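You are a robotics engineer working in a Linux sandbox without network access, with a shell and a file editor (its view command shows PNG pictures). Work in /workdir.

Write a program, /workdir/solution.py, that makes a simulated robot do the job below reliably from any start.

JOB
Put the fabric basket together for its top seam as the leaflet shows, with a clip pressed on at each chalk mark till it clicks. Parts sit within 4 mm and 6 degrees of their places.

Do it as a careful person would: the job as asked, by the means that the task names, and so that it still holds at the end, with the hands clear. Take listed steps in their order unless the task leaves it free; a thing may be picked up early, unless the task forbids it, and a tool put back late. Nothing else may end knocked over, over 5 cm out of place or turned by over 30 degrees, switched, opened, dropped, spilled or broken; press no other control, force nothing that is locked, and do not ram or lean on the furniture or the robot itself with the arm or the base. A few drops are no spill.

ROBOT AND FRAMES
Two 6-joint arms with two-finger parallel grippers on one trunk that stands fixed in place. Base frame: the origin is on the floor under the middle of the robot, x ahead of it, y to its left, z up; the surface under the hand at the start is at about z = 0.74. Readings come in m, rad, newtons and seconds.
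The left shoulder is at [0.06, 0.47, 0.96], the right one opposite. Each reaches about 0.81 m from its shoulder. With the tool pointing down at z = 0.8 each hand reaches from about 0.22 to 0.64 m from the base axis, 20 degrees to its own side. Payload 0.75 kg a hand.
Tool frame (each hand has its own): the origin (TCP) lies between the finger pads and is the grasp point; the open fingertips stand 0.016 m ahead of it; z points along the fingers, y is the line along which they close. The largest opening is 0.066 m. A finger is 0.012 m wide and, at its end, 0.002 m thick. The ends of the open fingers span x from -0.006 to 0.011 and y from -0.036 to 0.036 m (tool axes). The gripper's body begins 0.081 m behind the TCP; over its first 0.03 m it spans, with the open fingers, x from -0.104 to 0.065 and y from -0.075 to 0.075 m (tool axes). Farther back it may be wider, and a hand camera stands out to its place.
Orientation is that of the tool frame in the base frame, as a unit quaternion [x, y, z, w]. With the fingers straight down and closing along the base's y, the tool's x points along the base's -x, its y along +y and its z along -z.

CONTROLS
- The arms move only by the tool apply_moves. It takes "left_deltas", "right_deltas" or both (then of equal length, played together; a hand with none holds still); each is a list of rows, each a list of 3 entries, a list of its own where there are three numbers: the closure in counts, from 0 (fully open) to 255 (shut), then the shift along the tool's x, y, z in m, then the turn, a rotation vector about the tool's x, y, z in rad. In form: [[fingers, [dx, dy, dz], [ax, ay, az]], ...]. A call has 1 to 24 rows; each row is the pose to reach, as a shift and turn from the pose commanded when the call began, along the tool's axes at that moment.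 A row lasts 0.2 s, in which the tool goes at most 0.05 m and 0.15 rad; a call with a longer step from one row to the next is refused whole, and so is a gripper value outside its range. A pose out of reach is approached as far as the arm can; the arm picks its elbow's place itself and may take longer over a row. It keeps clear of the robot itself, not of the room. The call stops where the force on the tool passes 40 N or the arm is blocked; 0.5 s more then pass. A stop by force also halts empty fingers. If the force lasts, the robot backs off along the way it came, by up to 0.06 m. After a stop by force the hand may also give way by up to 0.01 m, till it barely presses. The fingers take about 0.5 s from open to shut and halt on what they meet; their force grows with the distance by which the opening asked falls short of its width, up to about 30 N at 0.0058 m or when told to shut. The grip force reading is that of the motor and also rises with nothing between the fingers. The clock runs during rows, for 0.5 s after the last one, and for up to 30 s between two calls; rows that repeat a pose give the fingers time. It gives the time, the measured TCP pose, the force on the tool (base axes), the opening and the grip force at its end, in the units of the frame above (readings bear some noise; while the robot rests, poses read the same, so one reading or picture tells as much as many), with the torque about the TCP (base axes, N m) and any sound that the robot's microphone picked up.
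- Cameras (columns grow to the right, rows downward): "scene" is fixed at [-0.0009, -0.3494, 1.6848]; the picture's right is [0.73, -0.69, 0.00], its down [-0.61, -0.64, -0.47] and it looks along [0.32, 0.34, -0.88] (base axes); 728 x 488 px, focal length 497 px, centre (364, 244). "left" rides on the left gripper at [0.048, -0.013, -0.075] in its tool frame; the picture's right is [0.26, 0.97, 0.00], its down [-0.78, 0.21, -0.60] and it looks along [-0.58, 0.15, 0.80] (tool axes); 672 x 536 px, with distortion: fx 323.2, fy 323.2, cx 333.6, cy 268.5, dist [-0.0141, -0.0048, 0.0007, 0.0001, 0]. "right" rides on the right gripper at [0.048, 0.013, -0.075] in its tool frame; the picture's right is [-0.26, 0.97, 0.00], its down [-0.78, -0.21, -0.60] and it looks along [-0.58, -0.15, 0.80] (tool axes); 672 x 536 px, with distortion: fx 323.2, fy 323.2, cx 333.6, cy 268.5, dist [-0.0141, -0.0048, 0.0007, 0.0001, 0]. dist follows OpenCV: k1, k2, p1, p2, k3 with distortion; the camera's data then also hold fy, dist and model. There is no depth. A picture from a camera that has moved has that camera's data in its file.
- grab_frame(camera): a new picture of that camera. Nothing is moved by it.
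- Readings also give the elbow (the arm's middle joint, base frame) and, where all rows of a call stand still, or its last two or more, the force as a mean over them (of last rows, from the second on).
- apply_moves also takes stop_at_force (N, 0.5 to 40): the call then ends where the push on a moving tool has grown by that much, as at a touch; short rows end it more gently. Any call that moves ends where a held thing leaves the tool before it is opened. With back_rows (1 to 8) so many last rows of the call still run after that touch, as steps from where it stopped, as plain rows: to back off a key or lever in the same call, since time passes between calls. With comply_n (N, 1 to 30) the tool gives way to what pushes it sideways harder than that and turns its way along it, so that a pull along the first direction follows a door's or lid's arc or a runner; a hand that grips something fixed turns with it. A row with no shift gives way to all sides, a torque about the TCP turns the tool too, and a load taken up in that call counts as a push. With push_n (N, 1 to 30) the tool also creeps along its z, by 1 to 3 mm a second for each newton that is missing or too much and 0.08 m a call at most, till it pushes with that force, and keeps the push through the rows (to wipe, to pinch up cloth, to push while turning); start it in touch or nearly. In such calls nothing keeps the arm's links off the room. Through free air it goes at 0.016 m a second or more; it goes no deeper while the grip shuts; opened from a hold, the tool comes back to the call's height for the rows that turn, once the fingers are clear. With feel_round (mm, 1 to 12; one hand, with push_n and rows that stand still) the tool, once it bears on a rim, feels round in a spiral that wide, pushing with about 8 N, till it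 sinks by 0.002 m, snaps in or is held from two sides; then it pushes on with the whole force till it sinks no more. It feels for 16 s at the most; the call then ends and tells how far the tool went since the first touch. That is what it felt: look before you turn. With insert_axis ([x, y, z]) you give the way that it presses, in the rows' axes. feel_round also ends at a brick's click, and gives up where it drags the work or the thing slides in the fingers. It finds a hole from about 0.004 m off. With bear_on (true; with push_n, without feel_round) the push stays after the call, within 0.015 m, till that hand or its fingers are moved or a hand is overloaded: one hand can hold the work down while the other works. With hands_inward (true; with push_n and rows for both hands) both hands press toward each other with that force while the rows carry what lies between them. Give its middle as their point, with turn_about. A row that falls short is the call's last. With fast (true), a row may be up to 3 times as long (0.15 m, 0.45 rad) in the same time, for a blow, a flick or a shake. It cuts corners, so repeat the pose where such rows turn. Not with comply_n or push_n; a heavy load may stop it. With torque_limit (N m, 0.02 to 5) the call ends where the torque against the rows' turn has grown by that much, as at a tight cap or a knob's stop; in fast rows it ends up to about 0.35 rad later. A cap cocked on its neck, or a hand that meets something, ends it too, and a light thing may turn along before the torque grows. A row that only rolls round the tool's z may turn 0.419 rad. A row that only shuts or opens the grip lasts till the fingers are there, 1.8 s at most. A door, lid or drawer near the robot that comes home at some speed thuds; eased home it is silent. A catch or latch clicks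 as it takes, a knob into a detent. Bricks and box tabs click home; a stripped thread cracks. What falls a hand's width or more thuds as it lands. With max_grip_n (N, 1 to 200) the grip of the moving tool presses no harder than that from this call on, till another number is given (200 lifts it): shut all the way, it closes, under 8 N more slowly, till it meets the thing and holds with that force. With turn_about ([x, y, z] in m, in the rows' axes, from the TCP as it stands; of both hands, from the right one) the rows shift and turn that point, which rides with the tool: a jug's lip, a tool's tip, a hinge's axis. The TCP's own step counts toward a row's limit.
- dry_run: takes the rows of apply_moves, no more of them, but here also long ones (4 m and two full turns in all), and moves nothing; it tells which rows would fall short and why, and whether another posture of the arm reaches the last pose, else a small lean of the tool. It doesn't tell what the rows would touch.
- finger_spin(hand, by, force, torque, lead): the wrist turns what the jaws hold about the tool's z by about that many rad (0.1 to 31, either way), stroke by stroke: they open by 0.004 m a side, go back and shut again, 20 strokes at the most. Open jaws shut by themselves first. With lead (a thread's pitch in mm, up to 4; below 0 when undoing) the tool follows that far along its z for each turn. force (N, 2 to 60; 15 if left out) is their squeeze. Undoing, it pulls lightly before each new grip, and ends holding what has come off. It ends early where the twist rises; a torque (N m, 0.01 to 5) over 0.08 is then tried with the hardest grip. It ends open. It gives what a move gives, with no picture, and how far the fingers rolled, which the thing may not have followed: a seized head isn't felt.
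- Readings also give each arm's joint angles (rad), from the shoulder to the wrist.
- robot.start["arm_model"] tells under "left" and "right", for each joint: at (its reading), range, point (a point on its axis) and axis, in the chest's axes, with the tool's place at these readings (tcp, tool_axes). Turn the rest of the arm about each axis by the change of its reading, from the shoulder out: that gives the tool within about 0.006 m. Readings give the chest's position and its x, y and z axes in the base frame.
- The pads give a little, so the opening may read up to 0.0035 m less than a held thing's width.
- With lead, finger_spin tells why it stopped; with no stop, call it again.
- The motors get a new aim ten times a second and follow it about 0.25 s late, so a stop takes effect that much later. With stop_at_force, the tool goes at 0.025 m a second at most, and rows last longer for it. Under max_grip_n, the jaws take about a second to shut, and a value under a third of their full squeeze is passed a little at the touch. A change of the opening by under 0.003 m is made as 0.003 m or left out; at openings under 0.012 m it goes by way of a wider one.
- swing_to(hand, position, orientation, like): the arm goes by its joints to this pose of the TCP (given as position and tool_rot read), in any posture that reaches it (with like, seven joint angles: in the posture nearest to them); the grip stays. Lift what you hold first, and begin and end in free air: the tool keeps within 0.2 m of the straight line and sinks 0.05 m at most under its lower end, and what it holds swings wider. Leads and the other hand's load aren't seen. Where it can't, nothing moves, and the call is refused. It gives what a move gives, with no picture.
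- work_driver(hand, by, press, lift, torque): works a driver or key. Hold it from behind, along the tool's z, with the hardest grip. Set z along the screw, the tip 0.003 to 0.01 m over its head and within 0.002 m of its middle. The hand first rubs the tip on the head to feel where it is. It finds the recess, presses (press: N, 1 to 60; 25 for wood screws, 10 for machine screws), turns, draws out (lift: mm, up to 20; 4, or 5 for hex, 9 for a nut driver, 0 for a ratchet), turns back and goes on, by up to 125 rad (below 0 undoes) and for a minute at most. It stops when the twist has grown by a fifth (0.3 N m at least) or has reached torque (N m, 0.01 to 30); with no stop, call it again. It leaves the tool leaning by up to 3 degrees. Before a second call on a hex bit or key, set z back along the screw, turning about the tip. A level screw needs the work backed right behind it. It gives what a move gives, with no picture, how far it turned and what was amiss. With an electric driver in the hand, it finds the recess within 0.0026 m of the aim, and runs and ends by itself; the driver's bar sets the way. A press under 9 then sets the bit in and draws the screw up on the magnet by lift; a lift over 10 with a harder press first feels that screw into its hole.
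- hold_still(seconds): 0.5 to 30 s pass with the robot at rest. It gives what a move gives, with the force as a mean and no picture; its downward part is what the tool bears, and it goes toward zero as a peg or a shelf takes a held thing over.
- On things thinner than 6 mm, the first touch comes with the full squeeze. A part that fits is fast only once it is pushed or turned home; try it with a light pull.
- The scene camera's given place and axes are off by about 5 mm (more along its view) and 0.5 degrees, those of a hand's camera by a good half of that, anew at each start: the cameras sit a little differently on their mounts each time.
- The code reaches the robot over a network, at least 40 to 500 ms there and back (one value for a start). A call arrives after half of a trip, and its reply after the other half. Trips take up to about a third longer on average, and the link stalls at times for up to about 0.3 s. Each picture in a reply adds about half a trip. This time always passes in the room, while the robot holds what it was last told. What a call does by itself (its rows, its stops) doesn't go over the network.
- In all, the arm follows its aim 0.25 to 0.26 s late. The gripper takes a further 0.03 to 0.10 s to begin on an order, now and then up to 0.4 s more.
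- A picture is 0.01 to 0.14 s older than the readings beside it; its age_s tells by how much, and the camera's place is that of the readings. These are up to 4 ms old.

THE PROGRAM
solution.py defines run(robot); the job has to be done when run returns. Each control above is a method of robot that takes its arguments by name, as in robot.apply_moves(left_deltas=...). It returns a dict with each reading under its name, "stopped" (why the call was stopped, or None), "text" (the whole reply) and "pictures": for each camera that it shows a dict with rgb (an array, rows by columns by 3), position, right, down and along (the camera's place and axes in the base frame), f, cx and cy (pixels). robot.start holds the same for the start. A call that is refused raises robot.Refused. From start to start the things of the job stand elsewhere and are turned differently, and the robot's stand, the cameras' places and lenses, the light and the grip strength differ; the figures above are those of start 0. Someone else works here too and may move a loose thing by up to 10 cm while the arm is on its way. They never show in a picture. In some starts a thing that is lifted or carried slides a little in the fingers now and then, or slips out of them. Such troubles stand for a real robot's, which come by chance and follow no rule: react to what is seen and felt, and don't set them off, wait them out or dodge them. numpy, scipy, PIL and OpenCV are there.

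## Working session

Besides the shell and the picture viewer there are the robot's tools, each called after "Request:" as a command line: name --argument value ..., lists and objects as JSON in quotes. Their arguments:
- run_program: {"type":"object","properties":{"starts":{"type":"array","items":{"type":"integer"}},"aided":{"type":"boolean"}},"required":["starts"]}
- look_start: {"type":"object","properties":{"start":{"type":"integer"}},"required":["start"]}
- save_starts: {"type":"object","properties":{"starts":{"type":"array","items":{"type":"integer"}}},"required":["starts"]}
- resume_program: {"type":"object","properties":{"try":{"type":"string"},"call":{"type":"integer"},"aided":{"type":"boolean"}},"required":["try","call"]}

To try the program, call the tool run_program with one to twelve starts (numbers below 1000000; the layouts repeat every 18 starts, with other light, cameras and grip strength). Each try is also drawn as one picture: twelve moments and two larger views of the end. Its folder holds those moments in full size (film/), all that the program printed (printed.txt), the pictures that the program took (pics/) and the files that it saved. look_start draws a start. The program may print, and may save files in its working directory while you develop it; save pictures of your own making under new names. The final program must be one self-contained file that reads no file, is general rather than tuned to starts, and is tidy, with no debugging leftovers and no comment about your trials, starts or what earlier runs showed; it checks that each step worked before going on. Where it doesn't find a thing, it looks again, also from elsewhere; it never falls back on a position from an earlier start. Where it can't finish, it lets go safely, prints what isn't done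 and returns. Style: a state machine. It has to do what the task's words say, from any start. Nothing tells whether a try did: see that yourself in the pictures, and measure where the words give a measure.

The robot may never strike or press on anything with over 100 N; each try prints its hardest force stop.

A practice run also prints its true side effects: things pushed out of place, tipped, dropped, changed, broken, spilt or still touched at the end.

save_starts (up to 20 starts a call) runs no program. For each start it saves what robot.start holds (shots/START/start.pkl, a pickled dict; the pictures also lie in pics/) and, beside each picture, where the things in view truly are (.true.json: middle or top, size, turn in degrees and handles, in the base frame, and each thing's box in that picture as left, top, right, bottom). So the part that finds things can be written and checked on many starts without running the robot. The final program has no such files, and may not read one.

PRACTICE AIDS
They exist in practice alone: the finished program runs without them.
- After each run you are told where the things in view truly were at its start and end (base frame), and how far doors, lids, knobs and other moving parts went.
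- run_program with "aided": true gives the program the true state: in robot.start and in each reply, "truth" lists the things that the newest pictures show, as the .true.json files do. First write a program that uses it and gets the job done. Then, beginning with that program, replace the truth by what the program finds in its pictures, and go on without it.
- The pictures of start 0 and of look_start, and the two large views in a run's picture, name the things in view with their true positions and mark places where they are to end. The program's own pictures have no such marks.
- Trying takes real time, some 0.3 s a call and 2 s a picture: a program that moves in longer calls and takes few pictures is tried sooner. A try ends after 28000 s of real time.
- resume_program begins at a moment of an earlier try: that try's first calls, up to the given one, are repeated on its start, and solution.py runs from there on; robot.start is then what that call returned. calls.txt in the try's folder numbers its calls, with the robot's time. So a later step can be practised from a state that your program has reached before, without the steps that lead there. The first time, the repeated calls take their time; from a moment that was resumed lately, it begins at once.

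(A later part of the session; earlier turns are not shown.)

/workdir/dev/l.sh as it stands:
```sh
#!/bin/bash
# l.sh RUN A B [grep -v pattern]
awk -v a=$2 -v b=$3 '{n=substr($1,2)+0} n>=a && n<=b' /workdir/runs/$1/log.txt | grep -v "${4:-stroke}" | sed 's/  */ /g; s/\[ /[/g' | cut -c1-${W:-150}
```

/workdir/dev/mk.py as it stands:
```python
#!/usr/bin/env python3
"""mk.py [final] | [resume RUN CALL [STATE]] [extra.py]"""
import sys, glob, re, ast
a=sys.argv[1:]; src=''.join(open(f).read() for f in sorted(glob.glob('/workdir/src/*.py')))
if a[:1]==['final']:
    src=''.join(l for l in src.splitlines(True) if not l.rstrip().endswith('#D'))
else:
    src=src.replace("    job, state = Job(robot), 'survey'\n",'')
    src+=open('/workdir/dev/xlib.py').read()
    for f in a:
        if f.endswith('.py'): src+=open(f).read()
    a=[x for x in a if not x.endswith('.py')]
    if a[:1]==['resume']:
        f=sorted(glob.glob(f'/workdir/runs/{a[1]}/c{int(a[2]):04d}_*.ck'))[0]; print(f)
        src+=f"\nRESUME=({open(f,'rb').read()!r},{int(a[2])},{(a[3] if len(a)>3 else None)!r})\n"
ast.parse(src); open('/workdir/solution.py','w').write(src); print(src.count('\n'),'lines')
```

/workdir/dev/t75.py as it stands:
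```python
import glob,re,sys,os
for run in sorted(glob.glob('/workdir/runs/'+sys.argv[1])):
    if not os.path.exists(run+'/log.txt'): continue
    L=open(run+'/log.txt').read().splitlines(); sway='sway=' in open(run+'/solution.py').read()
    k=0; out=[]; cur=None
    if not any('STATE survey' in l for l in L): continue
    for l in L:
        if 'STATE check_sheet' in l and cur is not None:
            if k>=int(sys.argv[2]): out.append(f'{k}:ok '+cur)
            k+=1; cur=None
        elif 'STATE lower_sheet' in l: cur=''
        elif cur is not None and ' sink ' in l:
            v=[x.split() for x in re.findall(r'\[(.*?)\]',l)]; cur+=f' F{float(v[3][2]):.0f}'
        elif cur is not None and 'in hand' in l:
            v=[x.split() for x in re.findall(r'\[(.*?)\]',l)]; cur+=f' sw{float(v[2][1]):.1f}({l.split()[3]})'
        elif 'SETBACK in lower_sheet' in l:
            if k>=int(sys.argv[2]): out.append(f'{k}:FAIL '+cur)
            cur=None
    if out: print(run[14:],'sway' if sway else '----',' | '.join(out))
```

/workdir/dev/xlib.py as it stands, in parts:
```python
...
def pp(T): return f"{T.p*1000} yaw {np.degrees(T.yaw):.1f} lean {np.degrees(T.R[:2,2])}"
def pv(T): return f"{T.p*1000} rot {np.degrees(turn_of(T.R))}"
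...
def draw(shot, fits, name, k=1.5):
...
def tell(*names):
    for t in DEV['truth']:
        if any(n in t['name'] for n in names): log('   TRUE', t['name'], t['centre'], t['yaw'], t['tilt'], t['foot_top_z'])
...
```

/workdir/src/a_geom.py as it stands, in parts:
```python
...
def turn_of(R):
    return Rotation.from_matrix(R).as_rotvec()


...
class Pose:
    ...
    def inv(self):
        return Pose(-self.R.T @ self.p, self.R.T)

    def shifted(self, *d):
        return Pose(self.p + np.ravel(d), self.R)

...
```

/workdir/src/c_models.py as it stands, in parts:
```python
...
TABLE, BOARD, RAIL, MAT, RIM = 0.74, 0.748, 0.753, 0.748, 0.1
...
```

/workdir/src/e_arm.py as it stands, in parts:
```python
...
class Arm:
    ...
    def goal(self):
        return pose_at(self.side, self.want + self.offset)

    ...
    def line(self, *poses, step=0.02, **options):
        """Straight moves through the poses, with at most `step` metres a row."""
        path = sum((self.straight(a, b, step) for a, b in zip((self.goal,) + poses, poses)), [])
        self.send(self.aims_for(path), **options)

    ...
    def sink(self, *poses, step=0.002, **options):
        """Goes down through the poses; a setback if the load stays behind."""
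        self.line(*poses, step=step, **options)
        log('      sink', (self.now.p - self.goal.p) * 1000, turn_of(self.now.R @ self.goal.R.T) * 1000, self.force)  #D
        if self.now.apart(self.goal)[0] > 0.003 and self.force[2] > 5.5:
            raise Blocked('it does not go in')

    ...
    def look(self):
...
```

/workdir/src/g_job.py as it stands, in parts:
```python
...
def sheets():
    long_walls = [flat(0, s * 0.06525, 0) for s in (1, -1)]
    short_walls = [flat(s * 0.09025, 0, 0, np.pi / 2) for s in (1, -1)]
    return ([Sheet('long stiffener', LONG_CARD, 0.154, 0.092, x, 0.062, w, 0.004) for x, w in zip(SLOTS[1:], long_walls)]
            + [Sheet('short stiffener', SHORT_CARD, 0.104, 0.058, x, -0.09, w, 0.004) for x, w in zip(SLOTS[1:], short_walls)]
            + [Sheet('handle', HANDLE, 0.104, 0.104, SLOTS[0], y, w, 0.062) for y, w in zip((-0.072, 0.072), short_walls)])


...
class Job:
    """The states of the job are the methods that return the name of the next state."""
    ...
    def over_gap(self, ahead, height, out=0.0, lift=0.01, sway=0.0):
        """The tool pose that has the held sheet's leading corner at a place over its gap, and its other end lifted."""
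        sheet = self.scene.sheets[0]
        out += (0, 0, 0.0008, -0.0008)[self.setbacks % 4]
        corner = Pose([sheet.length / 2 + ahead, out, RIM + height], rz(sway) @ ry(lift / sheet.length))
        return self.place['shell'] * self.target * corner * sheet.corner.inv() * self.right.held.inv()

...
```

```bash
cd /workdir; cat dev/xlib.py | head -90; for s in 70 59 55; do grep -n "STATE lower_sheet\|SETBACK in lower_sheet" runs/038_start$s/log.txt | cut -c1-60 | tail -6; done; W=150 dev/l.sh 038_start70 300 335 zzz
```

```text
import pickle, time
np.set_printoptions(precision=2, suppress=True, linewidth=200)
def pp(T): return f"{T.p*1000} yaw {np.degrees(T.yaw):.1f} lean {np.degrees(T.R[:2,2])}"
def pv(T): return f"{T.p*1000} rot {np.degrees(turn_of(T.R))}"
class Counting:
    def __init__(s, robot, n=0): s.r, s.n, s.start, s.Refused, s.last = robot, n, robot.start, robot.Refused, robot.start
    def __getattr__(s, k):
        f = getattr(s.r, k)
        def g(**a):
            s.n += 1; r = f(**a); s.last = r if 'time_s' in r else s.last
            if 'truth' in r and r.get('pictures'): DEV['truth'] = r['truth']
            if r.get('stopped') or r.get('heard'): log('   ##', r.get('stopped'), r.get('heard'))
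            return r
        return g
DEV = {'robot': None, 'truth': [], 'n': 0, 'log': None}
def log(*a):
    if DEV['log'] is None: DEV['log'] = open('log.txt', 'w')
    print(f"[{DEV['robot'].n if DEV['robot'] else 0}]", *a, file=DEV['log'], flush=True)
def draw(shot, fits, name, k=1.5):
    im = cv2.resize(np.clip(shot.rgb[:, :, ::-1], 0, 255).astype(np.uint8), None, fx=k, fy=k, interpolation=cv2.INTER_CUBIC)
    for f in fits:
        if not hasattr(f, 'debug'): continue
        for a, g in zip(f.debug[0], f.debug[2]):
            cv2.circle(im, tuple(((a + 0.5) * k * 16 - 8).astype(int).tolist()), 16, (0, 255, 0) if g else (255, 0, 255), -1, cv2.LINE_AA, 4)
    n = DEV['robot'].n if DEV['robot'] else 0
    cv2.imwrite(f'd{n:04d}_{name}.jpg', im)
    d = dict(shot.__dict__, camera=(shot.camera.p, shot.camera.R), read=None, maps={}, rgb=cv2.imencode('.png', np.clip(shot.rgb, 0, 255).astype(np.uint8))[1], free=cv2.imencode('.png', shot.free.astype(np.uint8))[1])
    d = {k: v for k, v in d.items() if not isinstance(v, Pose)}
    pickle.dump((d, [(f.pose.p, f.pose.R) for f in fits]), open(f'd{n:04d}_{name}.pkl', 'wb'))
def tell(*names):
    for t in DEV['truth']:
        if any(n in t['name'] for n in names): log('   TRUE', t['name'], t['centre'], t['yaw'], t['tilt'], t['foot_top_z'])
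def true_clip(pose):
    c=[t for t in DEV['truth'] if 'clip' in t['name']]
    if not c: return ''
    t=min(c,key=lambda t:np.linalg.norm(t['centre']-pose([0,0,0.0165]))); return f"true {t['tilt']} {np.round((t['centre']-pose([0,0,0.0165]))*1000)}"
def freeze(x):
    if isinstance(x, Scene) and DEV.get('in_scene'): return ('@s',)
    for k, v in globals().items():
        if v is x and k.isupper() and not isinstance(x, (int, float, str, bool, type(None), tuple, np.ndarray)): return ('@g', k)
    if isinstance(x, Counting): return ('@r',)
    if isinstance(x, Shot): return None
    if type(x) is dict: return ('@d', [(freeze(k), freeze(v)) for k, v in x.items()])
    if type(x) in (list, tuple): return ('@l' if type(x) is list else '@t', [freeze(v) for v in x])
    if type(x).__name__ in globals() and hasattr(x, '__dict__') and type(x).__module__ == Pose.__module__: return ('@o', type(x).__name__, {k: freeze(v) for k, v in x.__dict__.items() if k not in ('reply', 'debug')})
    return x
def thaw(x):
    if type(x) is not tuple: return x
    if x[0] == '@g': return globals()[x[1]]
    if x[0] == '@r': return DEV['robot']
    if x[0] == '@s': return None
    if x[0] == '@d': return {thaw(k): thaw(v) for k, v in x[1]}
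    if x[0] in ('@l', '@t'): return (list if x[0] == '@l' else tuple)(thaw(v) for v in x[1])
    o = object.__new__(globals()[x[1]]); o.__dict__.update({k: thaw(v) for k, v in x[2].items()}); return o
def checkpoint(job, state):
    log('STATE', state, f"t={DEV['robot'].last.get('time_s',0):.0f}")
    pickle.dump(DEV.get('moves'), open('moves.pkl', 'wb'))
    DEV['in_scene'] = True; sc = freeze({k: v for k, v in job.scene.__dict__.items() if k != 'arms'})
    pickle.dump(((freeze(job), sc), state), open(f"c{DEV['robot'].n:04d}_{state}.ck", 'wb'))
RESUME = None
def dev_job(robot):
    if not RESUME:
        DEV['robot'] = Counting(robot); return Job(DEV['robot']), 'survey'
    DEV['robot'] = Counting(robot, RESUME[1]); j, state = pickle.loads(RESUME[0]); job = thaw(j[0])
    job.scene = object.__new__(Scene); job.scene.__dict__.update(thaw(j[1])); job.scene.arms = [job.left, job.right]; job.left.scene = job.right.scene = job.scene; job.place = job.scene.place
    for a in (job.left, job.right): a.heard=''; a.take(robot.start); a.__dict__.setdefault('gentle', False)
    return job, RESUME[2] or state
223:[222] STATE lower_sheet t=487
258:[252] STATE lower_sheet t=546
293:[282] STATE lower_sheet t=604
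336:[315] STATE lower_sheet t=670
339:[319] SETBACK in lower_sheet: it does not go in
356:[333] STATE lower_sheet t=706
295:[287] STATE lower_sheet t=625
331:[316] STATE lower_sheet t=689
334:[320] SETBACK in lower_sheet: it does not go in
349:[331] STATE lower_sheet t=719
354:[336] SETBACK in lower_sheet: the handle has missed its 
371:[349] STATE lower_sheet t=754
257:[242] STATE lower_sheet t=557
294:[274] STATE lower_sheet t=628
329:[301] STATE lower_sheet t=689
332:[305] SETBACK in lower_sheet: it does not go in
344:[313] STATE lower_sheet t=714
351:[319] SETBACK in lower_sheet: stopped in row 11 (right h
[300] lifted [-0.93 -0.42 -3.31] [6.1 4. -2.1]
[300] STATE put_sheet t=643
[302] basket 0.96 191 [1.04 -0.23 0.07] rot [-0.1 0.11 0.03]
[302] in hand 1.00 61 [0.03 -0.5 0.45] rot [-0.23 -0.32 0.08]
[303] stroke [0.57 -0.81 0.03] [-0.36 0.62 0.4 ]
[304] stroke [0.01 -0.11 0.15] [5.09 -2.75 0.4 ]
[305] in hand 0.48 29 [-0.47 0.36 0.53] rot [0.11 0.06 0.07]
[305] gap 0.78 148 [0.75 0. 0. ]
[306] stroke [-0.18 -0.2 -0.03] [-0.32 0.1 0.95]
[307] gap 0.75 77 [0.25 -0.75 -0. ]
[307] miss [2.64 -0.95 -3.1 ]
[308] stroke [-0.15 0.77 -0.14] [-1.8 4.44 3.62]
[309] stroke [-0.01 -0.84 -0.14] [5.36 -5.76 -0.59]
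[310] stroke [0.01 0.69 0.3 ] [-0.23 0.1 -1.71]
[311] stroke [-0.37 0.52 -0.04] [-3.2 5.64 -1.98]
[312] gap 0.76 86 [-0. 0.25 0. ]
[312] miss [1.76 0.77 -3.13]
[313] stroke [-0.24 -0.65 0.1 ] [-1.71 1.41 -1.8 ]
[314] stroke [-0.15 -0.15 -0.1 ] [-1.54 -4.17 -0.45]
[315] gap 0.75 76 [0.25 0.25 0. ]
[315] miss [2.75 0.1 -3.34]
[315] STATE lower_sheet t=670
[316] sink [0.98 0.14 -0.45] [1.06 4.2 0.26] [0.6 -0.3 2.9]
[319] sink [2.07 4.55 3.93] [-1.96 -4.95 17.19] [-1.3 2.1 11.7]
[319] SETBACK in lower_sheet: it does not go in
[319] STATE recover t=682
[321] STATE put_sheet t=684
[323] basket 0.86 176 [-0.39 -1.74 0.52] rot [-0.08 0.12 0.09]
[323] in hand 1.00 46 [-10.41 -0.17 4.94] rot [-0.07 6.9 0.14]
[324] stroke [-0.48 -0.05 0.25] [-2.58 -1.33 2.06]
[325] stroke [0.29 0.3 -0.03] [-1.08 0.6 -2.39]
[326] stroke [-0.21 -1.08 -0.02] [-2.55 -4. 1.8 ]
[327] stroke [-0.07 -0.83 -0.02] [0.23 -0.9 -6.64]
[328] in hand 0.29 13 [-0.33 0.07 0.14] rot [0.03 0.1 0.05]
[328] gap 0.80 224 [0. -0.5 0. ]
[329] stroke [0.18 -1.02 -0.56] [-1.05 -2.54 2.08]
[330] stroke [0.14 1.32 0.13] [0.4 1.51 5.41]
[331] stroke [-0.2 0.2 0.66] [1.84 2.78 2.94]
[332] stroke [0.32 -0.3 0.08] [0.54 -1. -1.82]
[333] gap 0.80 126 [-0.25 0.25 0. ]
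[333] miss [3.82 -0.05 -2.73]
[333] STATE lower_sheet t=706
[334] sink [-0.19 0.86 -1.2 ] [0.24 2.65 4.45] [1.2 0.4 3.3]
```

```bash
cd /workdir; cat > dev/x_handle.py <<'E'

def lower_sheet(self):
    arm, sheet = self.right, self.scene.sheets[0]
    W = (self.place['shell'] * self.target).R
    def tellme(tag):
        corner = arm.held * sheet.corner
        at = (self.place['shell'] * self.target).inv() * arm.now * corner
        print(tag, 'corner', (at.p - [sheet.length / 2, 0, RIM]) * 1000, 'rot', turn_of(at.R) * 1000, 'F', arm.force @ W)
    print('wall', pp(self.place['shell'] * self.target), 'held', pv(arm.held.inv()))
    arm.sink(arm.goal.shifted(0, 0, -0.008), step=0.0015)
    tellme('in')
    for ahead, sway in VARIANTS:
        arm.line(self.over_gap(ahead, -0.004, sway=sway), step=0.001)
        tellme(f'== {ahead} {sway}')
        for d in (6, 8, 10, 12, 14, 16):
            arm.line(self.over_gap(ahead, -d / 1000, sway=sway), step=0.001)
            tellme(f'   {d}')
            if arm.force[2] > 6: break
        draw(arm.look(), [], 'probe')
        arm.line(self.over_gap(ahead, -0.004, sway=sway), step=0.002)
    tell('handle', 'shell', 'lining')
Job.lower_sheet = lower_sheet
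VARIANTS = ((0.0015, 0), (0.0015, 0.015), (0.0015, -0.015), (0.004, 0))
E
python3 dev/mk.py dev/x_handle.py resume 038_start70 315
```

```text
/workdir/runs/038_start70/c0315_lower_sheet.ck
2127 lines
```

Request:
resume_program --try "038_start70" --call 315 --aided true

```text
start 70: the program ran to its end; ended at 719 s after 37 calls; force stops 0; side effects: basket handle0 is still touched; picture: runs/040_start70/film.png
truly, at the start (base frame, m): basket shell middle [0.485, 0.013, 0.79], turned -77.0 degrees; striped lining middle [0.531, 0.32, 0.796], turned -90.0 degrees; base pad middle [0.366, 0.41, 0.765], turned -67.0 degrees; long stiffener middle [0.573, -0.198, 0.794], turned -90.0 degrees; short stiffener middle [0.572, -0.35, 0.777], turned -90.0 degrees; basket handle middle [0.469, -0.188, 0.8], turned -90.0 degrees; long stiffener middle [0.523, -0.198, 0.794], turned -90.0 degrees; short stiffener middle [0.522, -0.35, 0.777], turned -90.0 degrees; basket handle middle [0.469, -0.332, 0.8], turned -90.0 degrees; binding clip middle [0.431, -0.179, 0.764], turned 59.0 degrees; binding clip middle [0.379, -0.242, 0.764], turned 93.0 degrees; binding clip middle [0.409, -0.29, 0.769], turned -90.0 degrees; binding clip middle [0.409, -0.35, 0.769], turned -90.0 degrees; binding clip middle [0.304, -0.037, 0.749], turned -170.0 degrees; binding clip middle [0.324, -0.259, 0.764], turned 151.0 degrees; binding clip middle [0.316, -0.326, 0.764], turned 172.0 degrees
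truly, at the end (base frame, m): basket shell middle [0.446, -0.513, 0.79], turned -3.0 degrees; striped lining middle [0.446, -0.512, 0.792], turned -3.0 degrees; base pad middle [0.446, -0.511, 0.765], turned 177.0 degrees; long stiffener middle [0.443, -0.578, 0.79], turned 177.0 degrees; short stiffener middle [0.356, -0.507, 0.773], turned -93.0 degrees; basket handle middle [0.358, -0.502, 0.893], turned -92.0 degrees; long stiffener middle [0.45, -0.448, 0.79], turned -3.0 degrees; basket handle middle [0.536, -0.516, 0.854], turned -93.0 degrees; binding clip middle [0.426, -0.179, 0.764], turned 58.0 degrees; binding clip middle [0.373, -0.242, 0.764], turned 92.0 degrees; binding clip middle [0.403, -0.29, 0.769], turned -91.0 degrees; binding clip middle [0.403, -0.35, 0.769], turned -91.0 degrees; binding clip middle [0.304, -0.037, 0.749], turned -170.0 degrees; binding clip middle [0.318, -0.258, 0.764], turned 150.0 degrees; binding clip middle [0.277, -0.321, 0.756], turned 28.0 degrees; binding clip middle [0.27, -0.388, 0.749], turned 110.0 degrees
wall [ 358.47 -503.96  740.25] yaw 89.6 lean [0.11 0.1 ] held [15.82  0.08 96.22] rot [-179.77    0.13    0.53]
in corner [-3.09 -0.53 -5.52] rot [ 4.17 95.14  0.45] F [1.   0.01 2.4 ]
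== 0.0015 0 corner [ 0.96  0.14 -3.97] rot [ 3.55 98.92  0.81] F [-0.17 -2.51 -3.6 ]
   6 corner [ 0.91 -0.01 -6.45] rot [ 0.82 99.02 -2.53] F [-0.8 -0.9  3.4]
   8 corner [ 0.9  -0.28 -8.28] rot [-0.67 97.75 -0.09] F [0.3  0.01 2.5 ]
   10 corner [  0.82  -0.86 -10.81] rot [-1.96 99.26 -3.36] F [-0.5  0.   2.6]
   12 corner [  0.45  -0.21 -12.27] rot [ -0.54 100.79  -3.56] F [-0.4 -1.3  2.9]
   14 corner [  0.08   0.39 -14.12] rot [  3.57 102.43   1.9 ] F [-0.4 -0.7  2. ]
   16 corner [  0.27   0.67 -16.17] rot [  4.99 101.35   3.02] F [-0.81  1.    3.2 ]
== 0.0015 0.015 corner [ 2.01 -1.7  -2.94] rot [-2.4  93.32 13.55] F [-0.78 -1.71 -2.2 ]
   6 corner [ 2.04 -0.53 -6.25] rot [ 3.24 93.68 15.93] F [-0.61  0.    4.  ]
   8 corner [ 2.   -0.12 -8.14] rot [ 3.27 93.82 15.58] F [-0.2  0.   2.8]
   10 corner [  1.55   0.17 -10.63] rot [ 3.23 94.02 15.13] F [ 0.8  -0.49  2.9 ]
   12 corner [  0.21  -0.06 -12.28] rot [ 4.63 98.34 12.14] F [-0.9 -0.6  3.4]
   14 corner [  0.46   0.29 -14.77] rot [ 4.78 98.5   8.87] F [-0.7 -0.4  2.1]
   16 corner [  0.93  -0.18 -16.85] rot [ 4.89 98.63  8.52] F [-0.9 -0.8  2.8]
== 0.0015 -0.015 corner [ 2.91 -2.04 -2.19] rot [ -2.92  94.36 -16.07] F [ 0.42 -2.7  -2.29]
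   6 corner [ 2.56 -0.15 -6.44] rot [  1.22  93.41 -13.95] F [ 0.1  -0.49  2.4 ]
   8 corner [ 2.75 -0.5  -7.63] rot [  1.21  93.38 -12.78] F [ 0.29 -0.09  4.4 ]
   10 corner [  2.59  -1.03 -10.02] rot [  1.26  93.66 -14.57] F [ 1.2  -0.38  4.  ]
   12 corner [  2.29  -0.38 -11.62] rot [  1.32  96.54 -14.8 ] F [-0.69 -1.4   2.4 ]
   14 corner [  2.11  -0.41 -13.45] rot [ -0.12  98.03 -12.3 ] F [ 0.4  -1.09  3.2 ]
   16 corner [  1.91   0.21 -16.  ] rot [  1.33  99.75 -11.22] F [0.49 0.81 2.6 ]
== 0.004 0 corner [ 3.02 -0.64 -3.1 ] rot [-0.18 97.27 -7.63] F [-0.88 -1.71 -1.4 ]
   6 corner [ 3.53  0.1  -6.29] rot [ 2.56 94.8  -2.53] F [-2.21  0.29  3.  ]
   8 corner [ 3.66  0.21 -8.54] rot [ 4.13 96.35 -5.69] F [-0.6 -0.3  3.9]
   10 corner [  3.59   0.1  -10.18] rot [ 2.77 97.81 -5.98] F [-0.6  0.   2.4]
   12 corner [  3.14  -0.23 -12.56] rot [ 2.66 98.   -3.57] F [-0.4 -0.1  2.9]
   14 corner [  3.42   0.1  -13.86] rot [ 2.73 98.09 -3.8 ] F [-0.7 -0.6  3.5]
   16 corner [  2.97   0.4  -15.55] rot [ 2.75 98.23 -6.94] F [-2.21 -0.01  3.9 ]
```

```bash
cd /workdir; python3 dev/t75.py '0[0-3][0-9]_*' 4 | cut -c1-170 | grep -v "^038"
```

```text
030_start13 ---- 4:FAIL  F2 F8 | 4:FAIL  F15 | 4:ok  F4 F4 sw0.7(0.85) F2 | 5:ok  F3 F4 sw0.1(0.90) F2
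030_start17 ---- 4:ok  F3 F3 sw0.3(0.80) F3 | 5:FAIL  F14 | 5:FAIL  F3 F9 | 5:FAIL  F5 F9 sw0.3(0.64) | 5:FAIL  F3 F6 sw4.5(0.93) | 5:ok  F3 F4 sw-0.1(1.00) F8
030_start4 ---- 4:ok  F4 F4 sw-0.3(0.77) F3 | 5:ok  F3 F4 sw-0.1(0.77) F3
030_start6 ---- 4:FAIL  F3 F11 | 4:ok  F2 F7 sw-0.3(0.76) F10 | 5:ok  F4 F4 sw-0.1(0.88) F4
031_start36 sway 4:ok  F3 F3 sw0.2(0.84) F3 | 5:ok  F3 F3 sw0.1(0.84) F6
031_start37 sway 4:FAIL  F3 F2 sw0.3(0.78) | 4:ok  F2 F2 sw0.3(0.79) F3 | 5:FAIL  F2 F14 | 5:ok  F2 F2 sw0.2(0.75) F2
031_start38 sway 4:ok  F2 F3 sw1.0(0.73) F3 | 5:ok  F3 F4 sw0.0(0.87) F4
031_start39 sway 4:ok  F3 F3 sw-0.3(0.75) F4 | 5:FAIL  F13 | 5:FAIL  F3 F27 | 5:FAIL  F12 | 5:FAIL  F6 F28 | 5:FAIL  F12 | 5:FAIL  F10 | 5:FAIL  F12 | 5:FAIL  F9 F31 | 5:
031_start41 sway 4:FAIL  F2 F4 sw11.9(0.91) | 4:FAIL  F3 F18 | 4:FAIL  F10 | 4:FAIL  F3 F19 | 4:FAIL  F3 F17 | 4:FAIL  F9 | 4:FAIL  F8 | 4:FAIL  F9 | 4:FAIL  F7
031_start42 sway 4:FAIL  F2 F8 | 4:ok  F2 F3 sw0.6(0.64) F4 | 5:FAIL  F3 F10 | 5:ok  F4 F4 sw0.1(0.74) F4
031_start45 sway 4:ok  F3 F3 sw-0.2(0.72) F3 | 5:ok  F3 F4 sw0.1(0.85) F3
033_start37 sway 4:FAIL  F3 F1 sw0.3(0.70) | 4:ok  F3 F2 sw-0.3(0.78) F3 | 5:ok  F3 F3 sw0.1(0.85) F3
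033_start39 sway 4:ok  F3 F3 sw0.1(0.91) F4 | 5:ok  F3 F4 sw0.8(0.55) F4
033_start40 sway 4:ok  F3 F2 sw0.1(0.73) F2 | 5:FAIL  F4 F12 | 5:ok  F3 F3 sw0.1(0.79) F3
033_start41 sway 4:ok  F3 F3 sw0.2(0.71) F2 | 5:FAIL  F3 F14 | 5:ok  F2 F4 sw0.5(0.95) F3
033_start43 sway 4:ok  F2 F3 sw0.5(0.75) F2 | 5:ok  F3 F2 sw0.4(0.92) F3
033_start47 sway 4:ok  F4 F2 sw-0.1(0.92) F2 | 5:ok  F4 F3 sw0.6(0.71) F2
033_start48 sway 4:ok  F2 F4 sw-0.0(0.74) F4 | 5:ok  F2 F4 sw0.1(0.84) F3
033_start49 sway 4:ok  F2 F3 sw0.1(0.93) F4 | 5:ok  F2 F4 sw0.0(0.79) F3
033_start51 sway 4:ok  F3 F4 sw0.3(0.91) F4 | 5:ok  F2 F5 sw1.2(0.88) F5
033_start52 sway 4:ok  F2 F3 sw-0.1(0.76) F2 | 5:ok  F2 F4 sw0.1(0.82) F3
033_start53 sway 4:ok  F3 F3 sw0.1(0.86) F3 | 5:ok  F2 F4 sw0.1(0.81) F3
```

```bash
cd /workdir; for r in runs/038_* runs/033_*; do awk '/STATE lower_sheet/{f=1;n=0} f&&/ sink /{n++; gsub(/[][]/," "); if(n<=2) printf "%d:%.1f/%.1f ", n, $5, $11; if(n==2) f=0}' $r/log.txt; echo; done | tr ' ' '\n' | grep : | awk -F'[:/]' '$2>0.9||$3>4.3{printf "%s ",$0} END{print NR}'; R=runs/038_start57; python3 dev/mont.py -c 3 -s 0.62 $R/d0040_basket.jpg $R/d0044_basket.jpg $R/d0047_basket.jpg $R/d0055_basket.jpg $R/d0074_basket.jpg $R/d0077_basket.jpg
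```

```text
2:1.0/2.3 2:0.9/4.6 2:2.0/7.2 2:1.0/6.5 2:1.0/3.1 1:1.0/2.3 2:4.3/15.2 2:1.4/4.4 1:3.2/10.7 2:1.0/4.0 1:1.0/2.7 2:1.0/4.1 1:1.1/3.1 1:1.2/3.3 2:1.0/3.2 1:1.2/5.5 2:1.2/5.1 2:1.3/3.0 2:1.6/2.2 2:0.5/4.8 2:3.9/11.7 1:1.1/3.5 1:1.1/3.0 2:1.0/3.8 1:1.1/2.7 2:1.4/3.4 2:4.7/12.5 2:1.2/3.4 2:2.0/3.0 2:5.2/13.9 2:1.2/3.6 2:-0.1/5.4 2:1.1/2.1 2:2.3/4.2 1:1.1/2.8 1:1.1/3.5 2:1.1/1.8 2:1.3/3.3 1:-1.1/4.4 1:1.2/3.7 2:1.5/3.3 2:-0.1/5.2 2:1.6/3.2 2:1.6/2.7 273
```

View /workdir/v/a.png

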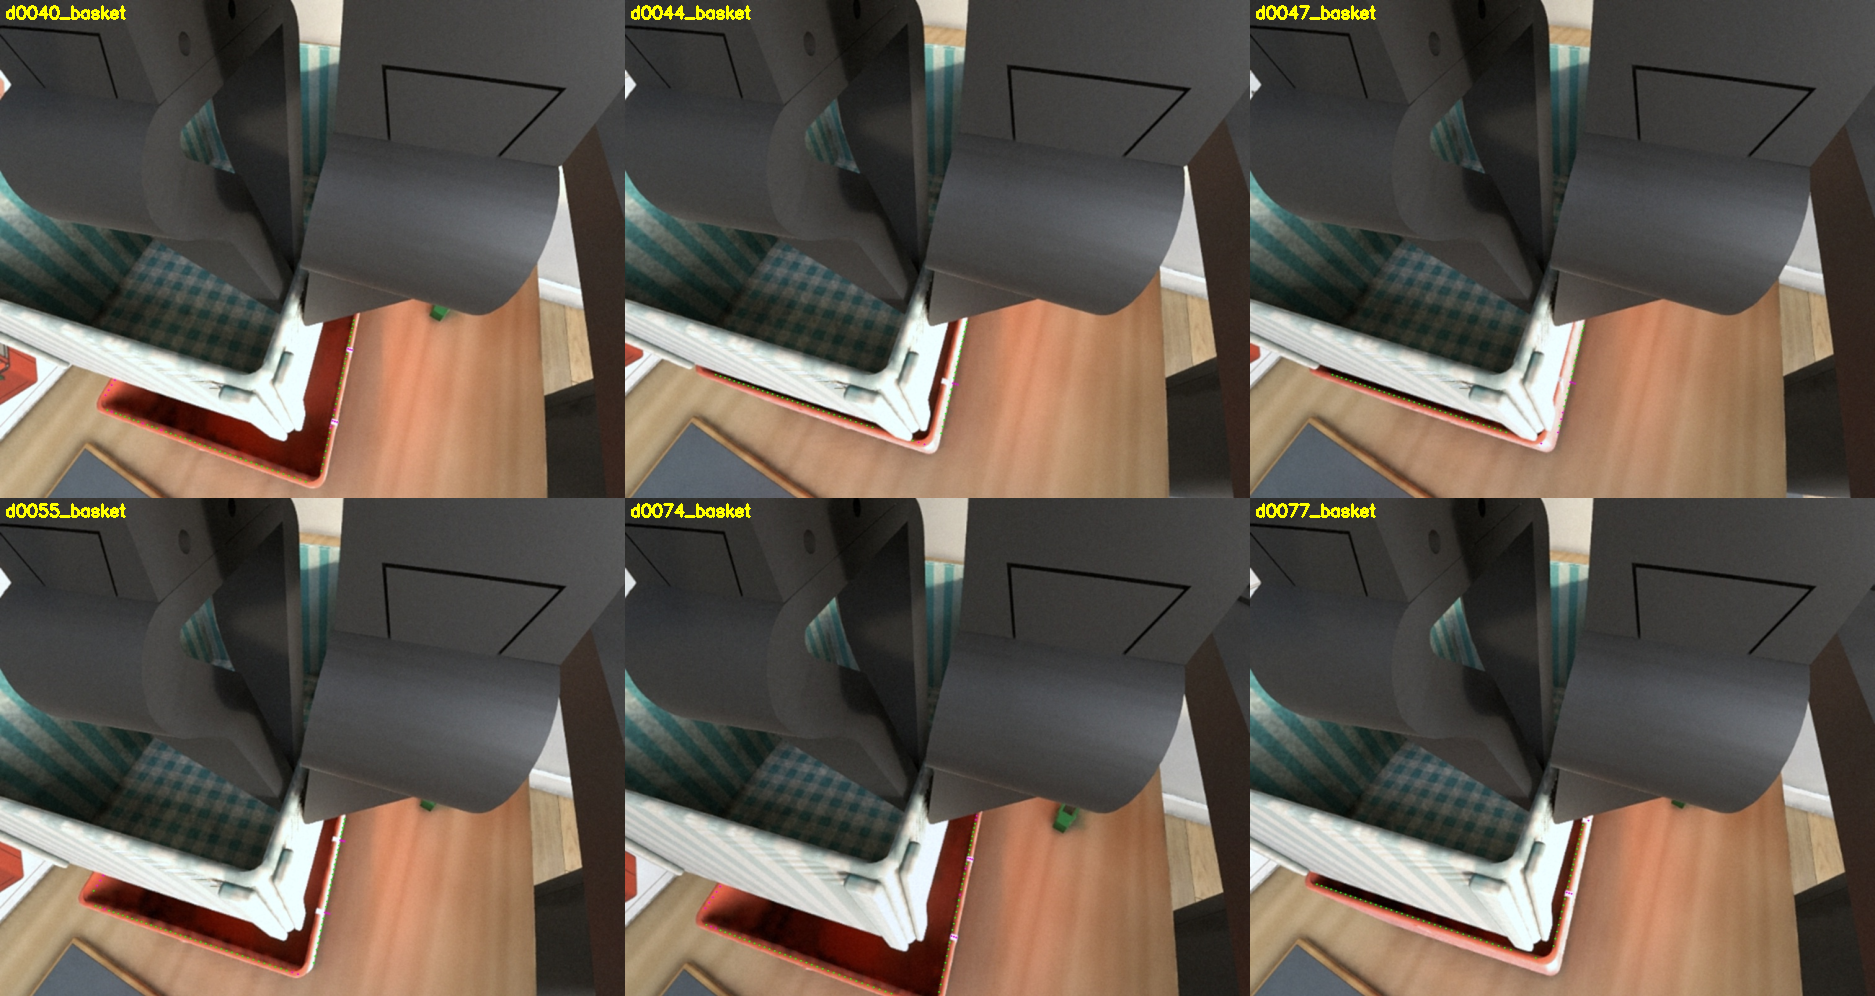

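```bash
cd /workdir; sed -n 1,330p src/b_vision.py
```

```text
# ---------------------------------------------------------------- pictures

def ramp(x, low, high):
    return np.clip((x - low) / (high - low), 0, 1)


class Shot:
    """A picture with its camera model and soft colour classes."""

    def __init__(self, picture, camera=None, balance=(1, 1, 1)):
        self.rgb = picture['rgb'] * np.array(balance, np.float32)
        self.h, self.w = self.rgb.shape[:2]
        u, _, v = np.linalg.svd(np.column_stack([picture[k] for k in ('right', 'down', 'along')]))
        self.read = Pose(picture['position'], u @ v)
        self.camera = camera or self.read
        self.f = np.array([picture['f'], picture.get('fy', picture['f'])])
        self.c = np.array([picture['cx'], picture['cy']]) - 0.5
        self.dist = np.array(picture.get('dist', np.zeros(5)), float)
        self.free = np.ones((self.h, self.w), np.float32)
        self.maps = {}

    def distort(self, x):
        k1, k2, p1, p2, k3 = self.dist
        a, b = x[..., 0], x[..., 1]
        r2 = np.minimum(a * a + b * b, 4.0)
        k = 1 + r2 * (k1 + r2 * (k2 + r2 * k3))
        return np.stack([a * k + 2 * p1 * a * b + p2 * (r2 + 2 * a * a),
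                         b * k + p1 * (r2 + 2 * b * b) + 2 * p2 * a * b], -1)

    def project(self, points):
        x = (points - self.camera.p) @ self.camera.R
        return self.distort(x[..., :2] / np.maximum(x[..., 2:], 1e-3)) * self.f + self.c

    def rays(self, pixels):
        seen = (np.asarray(pixels, float) - self.c) / self.f
        x = seen.copy()
        for _ in range(4):
            x += seen - self.distort(x)
        return unit(np.concatenate([x, np.ones_like(x[..., :1])], -1) @ self.camera.R.T)

    def on_level(self, pixels, z):
        d = self.rays(pixels)
        return self.camera.p + d * (z - self.camera.p[2]) / np.minimum(d[..., 2:], -1e-3)

    def sample(self, image, pixels):
        at = np.asarray(pixels, np.float32)
        rows = at.reshape(-1, at.shape[-2] if at.ndim > 2 else 1, 2)
        got = cv2.remap(image, rows, None, cv2.INTER_LINEAR, borderMode=cv2.BORDER_CONSTANT)
        return got.reshape(at.shape[:-1] + image.shape[2:])

    def uncovered(self, things):
        """The part of the picture that neither the fingers nor some things hide."""
        free = self.free.copy()
        for model, pose in things:
            for at in np.clip(self.project(pose(model.corners)), -2000, 2000):
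                cv2.fillConvexPoly(free, cv2.convexHull(np.round(at).astype(np.int32)), 0)
        return free

    def colour(self, name):
        if name not in self.maps:
            r, g, b = cv2.split(cv2.GaussianBlur(self.rgb, (0, 0), 0.7))
            top = np.maximum(np.maximum(r, g), b) + 8
            if name == 'red':
                m = ramp((r - g) / top, 0.16, 0.3) * ramp((g - b) / np.maximum(r - b, 1), 0.5, 0.3)
            elif name == 'deep red':
                m = self.colour('red') * ramp((r - g) / top, 0.15, 0.45)
            elif name == 'lit red':
                m = (r - g) / 100
            elif name == 'pink':
                m = ramp((r + b - 2 * g) / top, -0.02, 0.2)
            elif name == 'green':
                m = ramp((g - r) / top, 0.02, 0.2) * ramp((g - b) / top, 0.06, 0.17)
            elif name == 'stripes':
                level = np.log(r + 15)
                slope = np.hypot(cv2.Sobel(level, -1, 1, 0), cv2.Sobel(level, -1, 0, 1))
                busy = cv2.medianBlur(np.clip(400 * slope, 0, 255).astype(np.uint8), 11)
                m = ramp(busy, 32.0, 70.0) * ramp(cv2.GaussianBlur((r - b) / top, (0, 0), 2), 0.27, 0.17)
            elif name == 'felt':
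                m = ramp((r - b) / top, 0.2, 0.05) * ramp(g / np.percentile(g[self.free > 0], 70), 0.85, 0.65)
            elif name == 'cool':
                m = ramp((r - g) / top, 0.4, 0.0)
            elif name == 'warm':
                m = ramp((r - b) / top, 0.0, 0.4)
            elif name == 'grey':
                m = ramp((top - 8 - np.minimum(np.minimum(r, g), b)) / top, 0.35, 0.12)
            elif name == 'light':
                m = np.log(g + 12) / 1.2
            self.maps[name] = m.astype(np.float32)
        return self.maps[name]


CORNERS = np.array([[x, y, z] for x in (-0.5, 0.5) for y in (-0.5, 0.5) for z in (0, 1)])
BOX_EDGES = np.array([(a, b) for a in range(8) for b in range(a) if a ^ b in (1, 2, 4)])


class Model:
    """A rigid thing made of blocks (given in mm), with the outline samples that a camera may see of it."""

    def __init__(self, spacing=4.0):
        self.spacing = spacing
        self.blocks, self.rows = [], []

    def block(self, low, high, kind, rounding=0.0, outline='xyz', margin=0.0, spacing=None, place=Pose()):
        low, high, r = np.minimum(low, high), np.maximum(low, high), rounding
        self.blocks.append((place((low + high) / 2) / 1000, (high - low) / 2000, place.R, kind))
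        for axis in ['xyz'.index(a) for a in outline]:
            i, j = (axis + 1) % 3, (axis + 2) % 3
            for si in (-1, 1):
                for sj in (-1, 1):
                    a = np.zeros(3)
                    a[i] = high[i] - r if si > 0 else low[i] + r
                    a[j] = high[j] - r if sj > 0 else low[j] + r
                    b = a.copy()
                    a[axis], b[axis] = low[axis] + r + margin, high[axis] - r - margin
                    self.edge(place(a), place(b), si * place.R[:, i], sj * place.R[:, j], r, kind, spacing)
        return self

    def edge(self, a, b, n1, n2, r, kind, spacing=None):
        """An edge between faces with the normals n1 and n2, rounded with radius r about a-b."""
        a, b = np.array(a, float), np.array(b, float)
        n = max(1, int(round(np.linalg.norm(b - a) / (spacing or self.spacing))))
        for s in (np.arange(n) + 0.5) / n:
            self.rows.append(((a + s * (b - a)) / 1000, unit(b - a), n1, n2, r / 1000, kind))

    def done(self):
        self.P, self.T, self.N1, self.N2, self.r, self.of = (np.array(c) for c in zip(*self.rows))
        self.middle, self.half, self.axes, self.kind = (np.array(c) for c in zip(*self.blocks))
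        self.corners = self.middle[:, None] + ((2 * CORNERS - [0, 0, 1]) * self.half[:, None]) @ self.axes.transpose(0, 2, 1)
        self.bounds = np.array([self.corners.min((0, 1)), self.corners.max((0, 1))])
        return self

    def hit(self, origin, d):
        """Distance to, and kind of, the first block along each ray."""
        start = np.einsum('bi,bij->bj', origin - self.middle, self.axes)
        way = (d @ self.axes).transpose(1, 0, 2)
        inv = 1 / np.where(np.abs(way) < 1e-9, 1e-9, way)
        t1, t2 = (-self.half - start) * inv, (self.half - start) * inv
        near, far = np.minimum(t1, t2).max(2), np.maximum(t1, t2).min(2)
        near = np.where((near < far) & (near > 0), near, np.inf)
        first = near.argmin(1)
        depth = near[np.arange(len(d)), first]
        return depth, np.where(np.isfinite(depth), self.kind[first], '')

    def depth_in(self, points):
        """How deep each point lies in the model; outside, minus its distance."""
        d = np.abs(((points[None] - self.middle[:, None]) @ self.axes)) - self.half[:, None]
        return -(np.linalg.norm(np.maximum(d, 0), axis=2) + np.minimum(d.max(2), 0)).min(0)


# What tells the inner side of an outline from its outer side: a colour class and its sign.
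CONTRAST = {('red', ''): ('red', 1), ('red', 'cloth'): ('cool', -1), ('red', 'gap'): ('light', 1),
            ('chalk', 'red'): ('cool', 1), ('chalk', 'rim'): ('cool', 1), ('rim', ''): ('lit red', 1),
            ('cloth', ''): (None, 0), ('cloth', 'red'): ('cool', 1),
            ('cloth', 'gap'): ('light', 1), ('tab', 'red'): ('cool', 1), ('green', ''): ('green', 1),
            ('card', ''): (None, 0), ('card', 'red'): ('cool', 1), ('card', 'wood'): ('warm', -1),
            ('card', 'gap'): ('light', 1), ('card', 'felt'): ('light', 1),
            ('strap', ''): ('pink', 1), ('strap', 'red'): (None, 0),
            ('wood', 'felt'): ('warm', 1), ('felt', 'wood'): ('warm', -1)}


def outline(shot, model, pose, others=()):
    """The visible outline samples: model points, picture places, outward normals, contrasts."""
    eye = pose.inv()(shot.camera.p)
    view = unit(model.P - eye)
    rim = (view * model.N1).sum(1) * (view * model.N2).sum(1) < 0
    T, r, of = model.T[rim], model.r[rim], model.of[rim]
    out = unit(np.cross(T, view[rim]))
    out *= np.sign((out * (model.N1 + model.N2)[rim]).sum(1))[:, None]
    P = model.P[rim] + r[:, None] * out
    if len(P) == 0:
        return P, P[:, :2], P[:, :2], []
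    at = shot.project(pose(P))
    along = shot.project(pose(P + 0.001 * T)) - at
    normal = unit(along[:, ::-1] * [1, -1])
    normal *= np.sign((normal * (shot.project(pose(P + 0.001 * out)) - at)).sum(1))[:, None]
    depth = np.linalg.norm(P - eye, axis=1)
    keep = (shot.sample(shot.free, at) > 0.99) & (np.linalg.norm(along, axis=1) > 0.05 / depth)
    keep &= (pose(P) - shot.camera.p) @ shot.camera.R[:, 2] > 0.02
    P, of, at, normal, depth, out, r = (x[keep] for x in (P, of, at, normal, depth, out, r))
    sides = []
    for offset in (-0.0003 + 0 * r, 0.0004 + 0.42 * r + 0.002 * depth):
        rays = unit(pose(P + offset[:, None] * out) - shot.camera.p)
        best, kind = np.full(len(P), np.inf), np.full(len(P), '', 'U8')
        for thing, place in ((model, pose),) + tuple(others):
            t, k = thing.hit(place.inv()(shot.camera.p), rays @ place.R)
            kind, best = np.where(t < best, k, kind), np.minimum(t, best)
        sides.append((best, kind))
    (near, inner), (beside, outer) = sides
    rules = [CONTRAST.get((a, b), CONTRAST.get((a, '')) if a != b else None) for a, b in zip(of, outer)]
    keep = (inner == of) & (near > depth - 0.02) & (beside > depth - 0.004)
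    keep &= np.array([x is not None for x in rules], bool)
    return P[keep], at[keep], normal[keep], [x for x, k in zip(rules, keep) if k]


def edge_scores(shot, at, normal, rules, reach):
    """Along each sample's normal, in half pixels: the offsets, how well an edge fits there, and the colours."""
    s = np.arange(-reach - 3, reach + 3.25, 0.5)
    tangent = normal[:, ::-1] * [1, -1]
    lines = [at[:, None] + s[None, :, None] * normal[:, None] + k * tangent[:, None] for k in (-1, 0, 1)]
    rgb = sum(shot.sample(shot.rgb, x) for x in lines) / 3
    a, b = rgb[:, 5:-7], rgb[:, 7:-5]
    change = np.linalg.norm(b - a, axis=2) / (0.5 * (a + b).max(2) + 25)
    score = np.tanh(4 * change) + 0.3 * np.minimum(change, 1)
    for name in {r[0] for r in rules} - {None}:
        rows = np.array([r[0] == name for r in rules])
        sign = np.array([r[1] for r in rules])[rows, None]
        m = sum(shot.sample(shot.colour(name), x[rows]) for x in lines) / 3
        drop = sign * (m[:, 2:-10] + m[:, 4:-8] - m[:, 8:-4] - m[:, 10:-2]) / 2
        score[rows] = score[rows] * 0.6 * ramp(drop, -0.15, 0.3) + 0.5 * ramp(drop, 0, 0.9)
    return s[6:-6], score * (shot.sample(shot.free, lines[1])[:, 6:-6] > 0.99), rgb


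def find_edges(shot, at, normal, rules, reach):
    """For each sample, the offset of the best edge along its normal, and how clear that edge is."""
    s, score, rgb = edge_scores(shot, at, normal, rules, reach)
    best = (score * np.exp(-0.5 * (s / (1.2 * reach)) ** 2)).argmax(1)
    rows = np.arange(len(at))
    clear = score[rows, best] * (best > 0) * (best < len(s) - 1)
    window = rgb[rows[:, None], best[:, None] + np.arange(13)]
    across = unit(window[:, 9:12].mean(1) - window[:, 1:4].mean(1))
    slope = np.maximum((np.diff(window, axis=1) * across[:, None]).sum(2), 0) ** 2 + 1e-6
    place = (np.arange(12) - 5.5) / 2
    offset = np.zeros(len(at))
    for _ in range(3):
        weight = slope * np.exp(-0.5 * ((place - offset[:, None]) / 1.3) ** 2)
        offset = (weight * place).sum(1) / weight.sum(1)
    return s[best] + offset, clear


def best_shift(s, score, J, middle, spread):
    """The small move that puts the most samples on edges at once, by a narrowing random search."""
    chance = np.random.default_rng(0)
    cover = np.linalg.inv(J.T @ J / len(J) / (0.4 * s[-1]) ** 2 + np.diag(spread ** -2))
    x, rows = np.zeros(6), np.arange(len(J))
    for _ in range(9):
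        tries = x + chance.standard_normal((500, 6)) @ np.linalg.cholesky(cover).T
        tries[0] = x
        blur = np.clip(0.35 * np.sqrt(((J @ cover) * J).sum(1).mean()), 0.5, 4)
        wide = cv2.dilate(score, np.ones((1, 2 * int(blur) + 1)))
        soft = np.pad(cv2.GaussianBlur(wide, (0, 1), blur, sigmaY=0.1), ((0, 0), (1, 1)))
        cells = np.clip(np.round(2 * (tries @ J.T - s[0])).astype(int) + 1, 0, len(s) + 1)
        merit = 0.6 * soft[rows, cells].sum(1) - 0.5 * (((tries - middle) / spread) ** 2).sum(1)
        elite = tries[np.argsort(-merit)[:20]]
        x = 0.5 * (elite[0] + elite.mean(0))
        cover = 0.2 * cover + 0.8 * (elite - x).T @ (elite - x) / len(elite)
    return x


class Fit:
    """A fitted pose, with the share and number of the outline samples that lie on edges."""

    def __init__(self, pose, share=0.0, count=0):
        self.pose, self.share, self.count = pose, share, count

    def merit(self, penalty=2.0):
        """The samples that lie on edges, less a multiple of those that don't."""
        return self.count * (1 + penalty - penalty / self.share) if self.count else -np.inf


def fit_outline(shot, model, pose, spread, reaches=(14, 6), others=(), anchor=None, pivot=(0, 0, 0)):
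    """Moves a model until its outline lies on the picture's edges.

    spread: how far it may plausibly lie from the anchor, along (m) and about (rad) its own axes at the pivot.
    reaches: the widths (pixels) of the searches before the fine fit.
    """
    centre, spread = Pose(pivot), np.array(spread, float)
    anchor = (anchor or pose) * centre
    result = Fit(pose)

    def slopes():
        now = shot.project(pose(P))
        ways = list(np.eye(3)) + [np.cross(e, P - centre.p) for e in np.eye(3)]
        off = (pose * centre).inv() * anchor
        return now, np.stack([((shot.project(pose(P + 1e-5 * d)) - now) * normal).sum(1) / 1e-5 for d in ways], 1), \
            np.r_[off.p, turn_of(off.R)]

    for stage, reach in enumerate(tuple(reaches) + (2.5, 2)):
        P, at, normal, rules = outline(shot, model, pose, others)
        if len(P) < 8:
            return Fit(pose)
        if stage < len(reaches):
            s, score, _ = edge_scores(shot, at, normal, rules, reach)
            x = best_shift(s, score.astype(np.float32), *slopes()[1:], spread)
            pose = pose * centre * Pose(x[:3], turn(x[3:])) * centre.inv()
            continue
        offset, clear = find_edges(shot, at, normal, rules, reach)
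        goal = at + offset[:, None] * normal
        trust = ramp(clear, 0.1, 0.5)
        for width in (2.0, 1.3, 0.9, 0.7):
            now, J, middle = slopes()
            miss = ((goal - now) * normal).sum(1)
            weight = trust / (1 + (miss / width) ** 2) ** 2 / (0.5 + width) ** 2
            x = np.linalg.solve(J.T @ (J * weight[:, None]) + np.diag(spread ** -2),
                                J.T @ (weight * miss) + middle / spread ** 2)
            pose = pose * centre * Pose(x[:3], turn(x[3:])) * centre.inv()
        good = (np.abs(miss) < 1.2) & (trust > 0.3)
        result = Fit(pose, good.mean(), int(good.sum()))
        result.debug = (now, goal, good, P, miss, normal)  #D
    return result


def box_sums(shot, images, size, places, level):
    """Sums of quarter-size images over the silhouettes of an upright box at many places (x, y, yaw), in m2."""
    c = CORNERS * size
    cos, sin = np.cos(places[:, 2:]), np.sin(places[:, 2:])
    corners = np.stack([places[:, :1] + cos * c[:, 0] - sin * c[:, 1], places[:, 1:2] + sin * c[:, 0] + cos * c[:, 1],
                        level + c[:, 2] + 0 * cos], -1)
    depth = (corners - shot.camera.p) @ shot.camera.R[:, 2]
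    at = (shot.project(corners) / 4).astype(np.float32)
    h, w = images[0].shape
    top, bottom = np.clip(at[..., 1].min(1), 0, h - 0.01), np.clip(at[..., 1].max(1), 0, h - 0.01)
    rows = top[:, None] + (bottom - top)[:, None] * np.linspace(0.04, 0.96, 12, dtype=np.float32)
    a, b = at[:, BOX_EDGES[:, 0], None], at[:, BOX_EDGES[:, 1], None]
    t = (rows[:, None] - a[..., 1]) / (b[..., 1] - a[..., 1] + 1e-4)
    x, crossed = a[..., 0] + t * (b[..., 0] - a[..., 0]), (t >= 0) & (t <= 1)
    left = np.clip(np.where(crossed, x, w).min(1), 0, w).round().astype(int)
    right = np.maximum(np.clip(np.where(crossed, x, 0).max(1), 0, w).round().astype(int), left)
    scale = (bottom - top) * (4 * depth.mean(1) / shot.f[0]) ** 2 * (depth.min(1) > 0.03)
    totals = [np.pad(image.cumsum(1), ((0, 0), (1, 0))) for image in images]
    return [(total[rows.astype(int), right] - total[rows.astype(int), left]).mean(1) * scale for total in totals]


def search_box(shots, colour, size, level, around, reach, count=3):
    """The likeliest places of an upright box of some colour, within reach of a point."""
    size, halo = np.array(size), np.array([0.04, 0.04, 0.03])
    images = [[cv2.resize(m, None, fx=0.25, fy=0.25, interpolation=cv2.INTER_AREA)
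               for m in (shot.colour(colour) * shot.free, shot.free)] for shot in shots]
```

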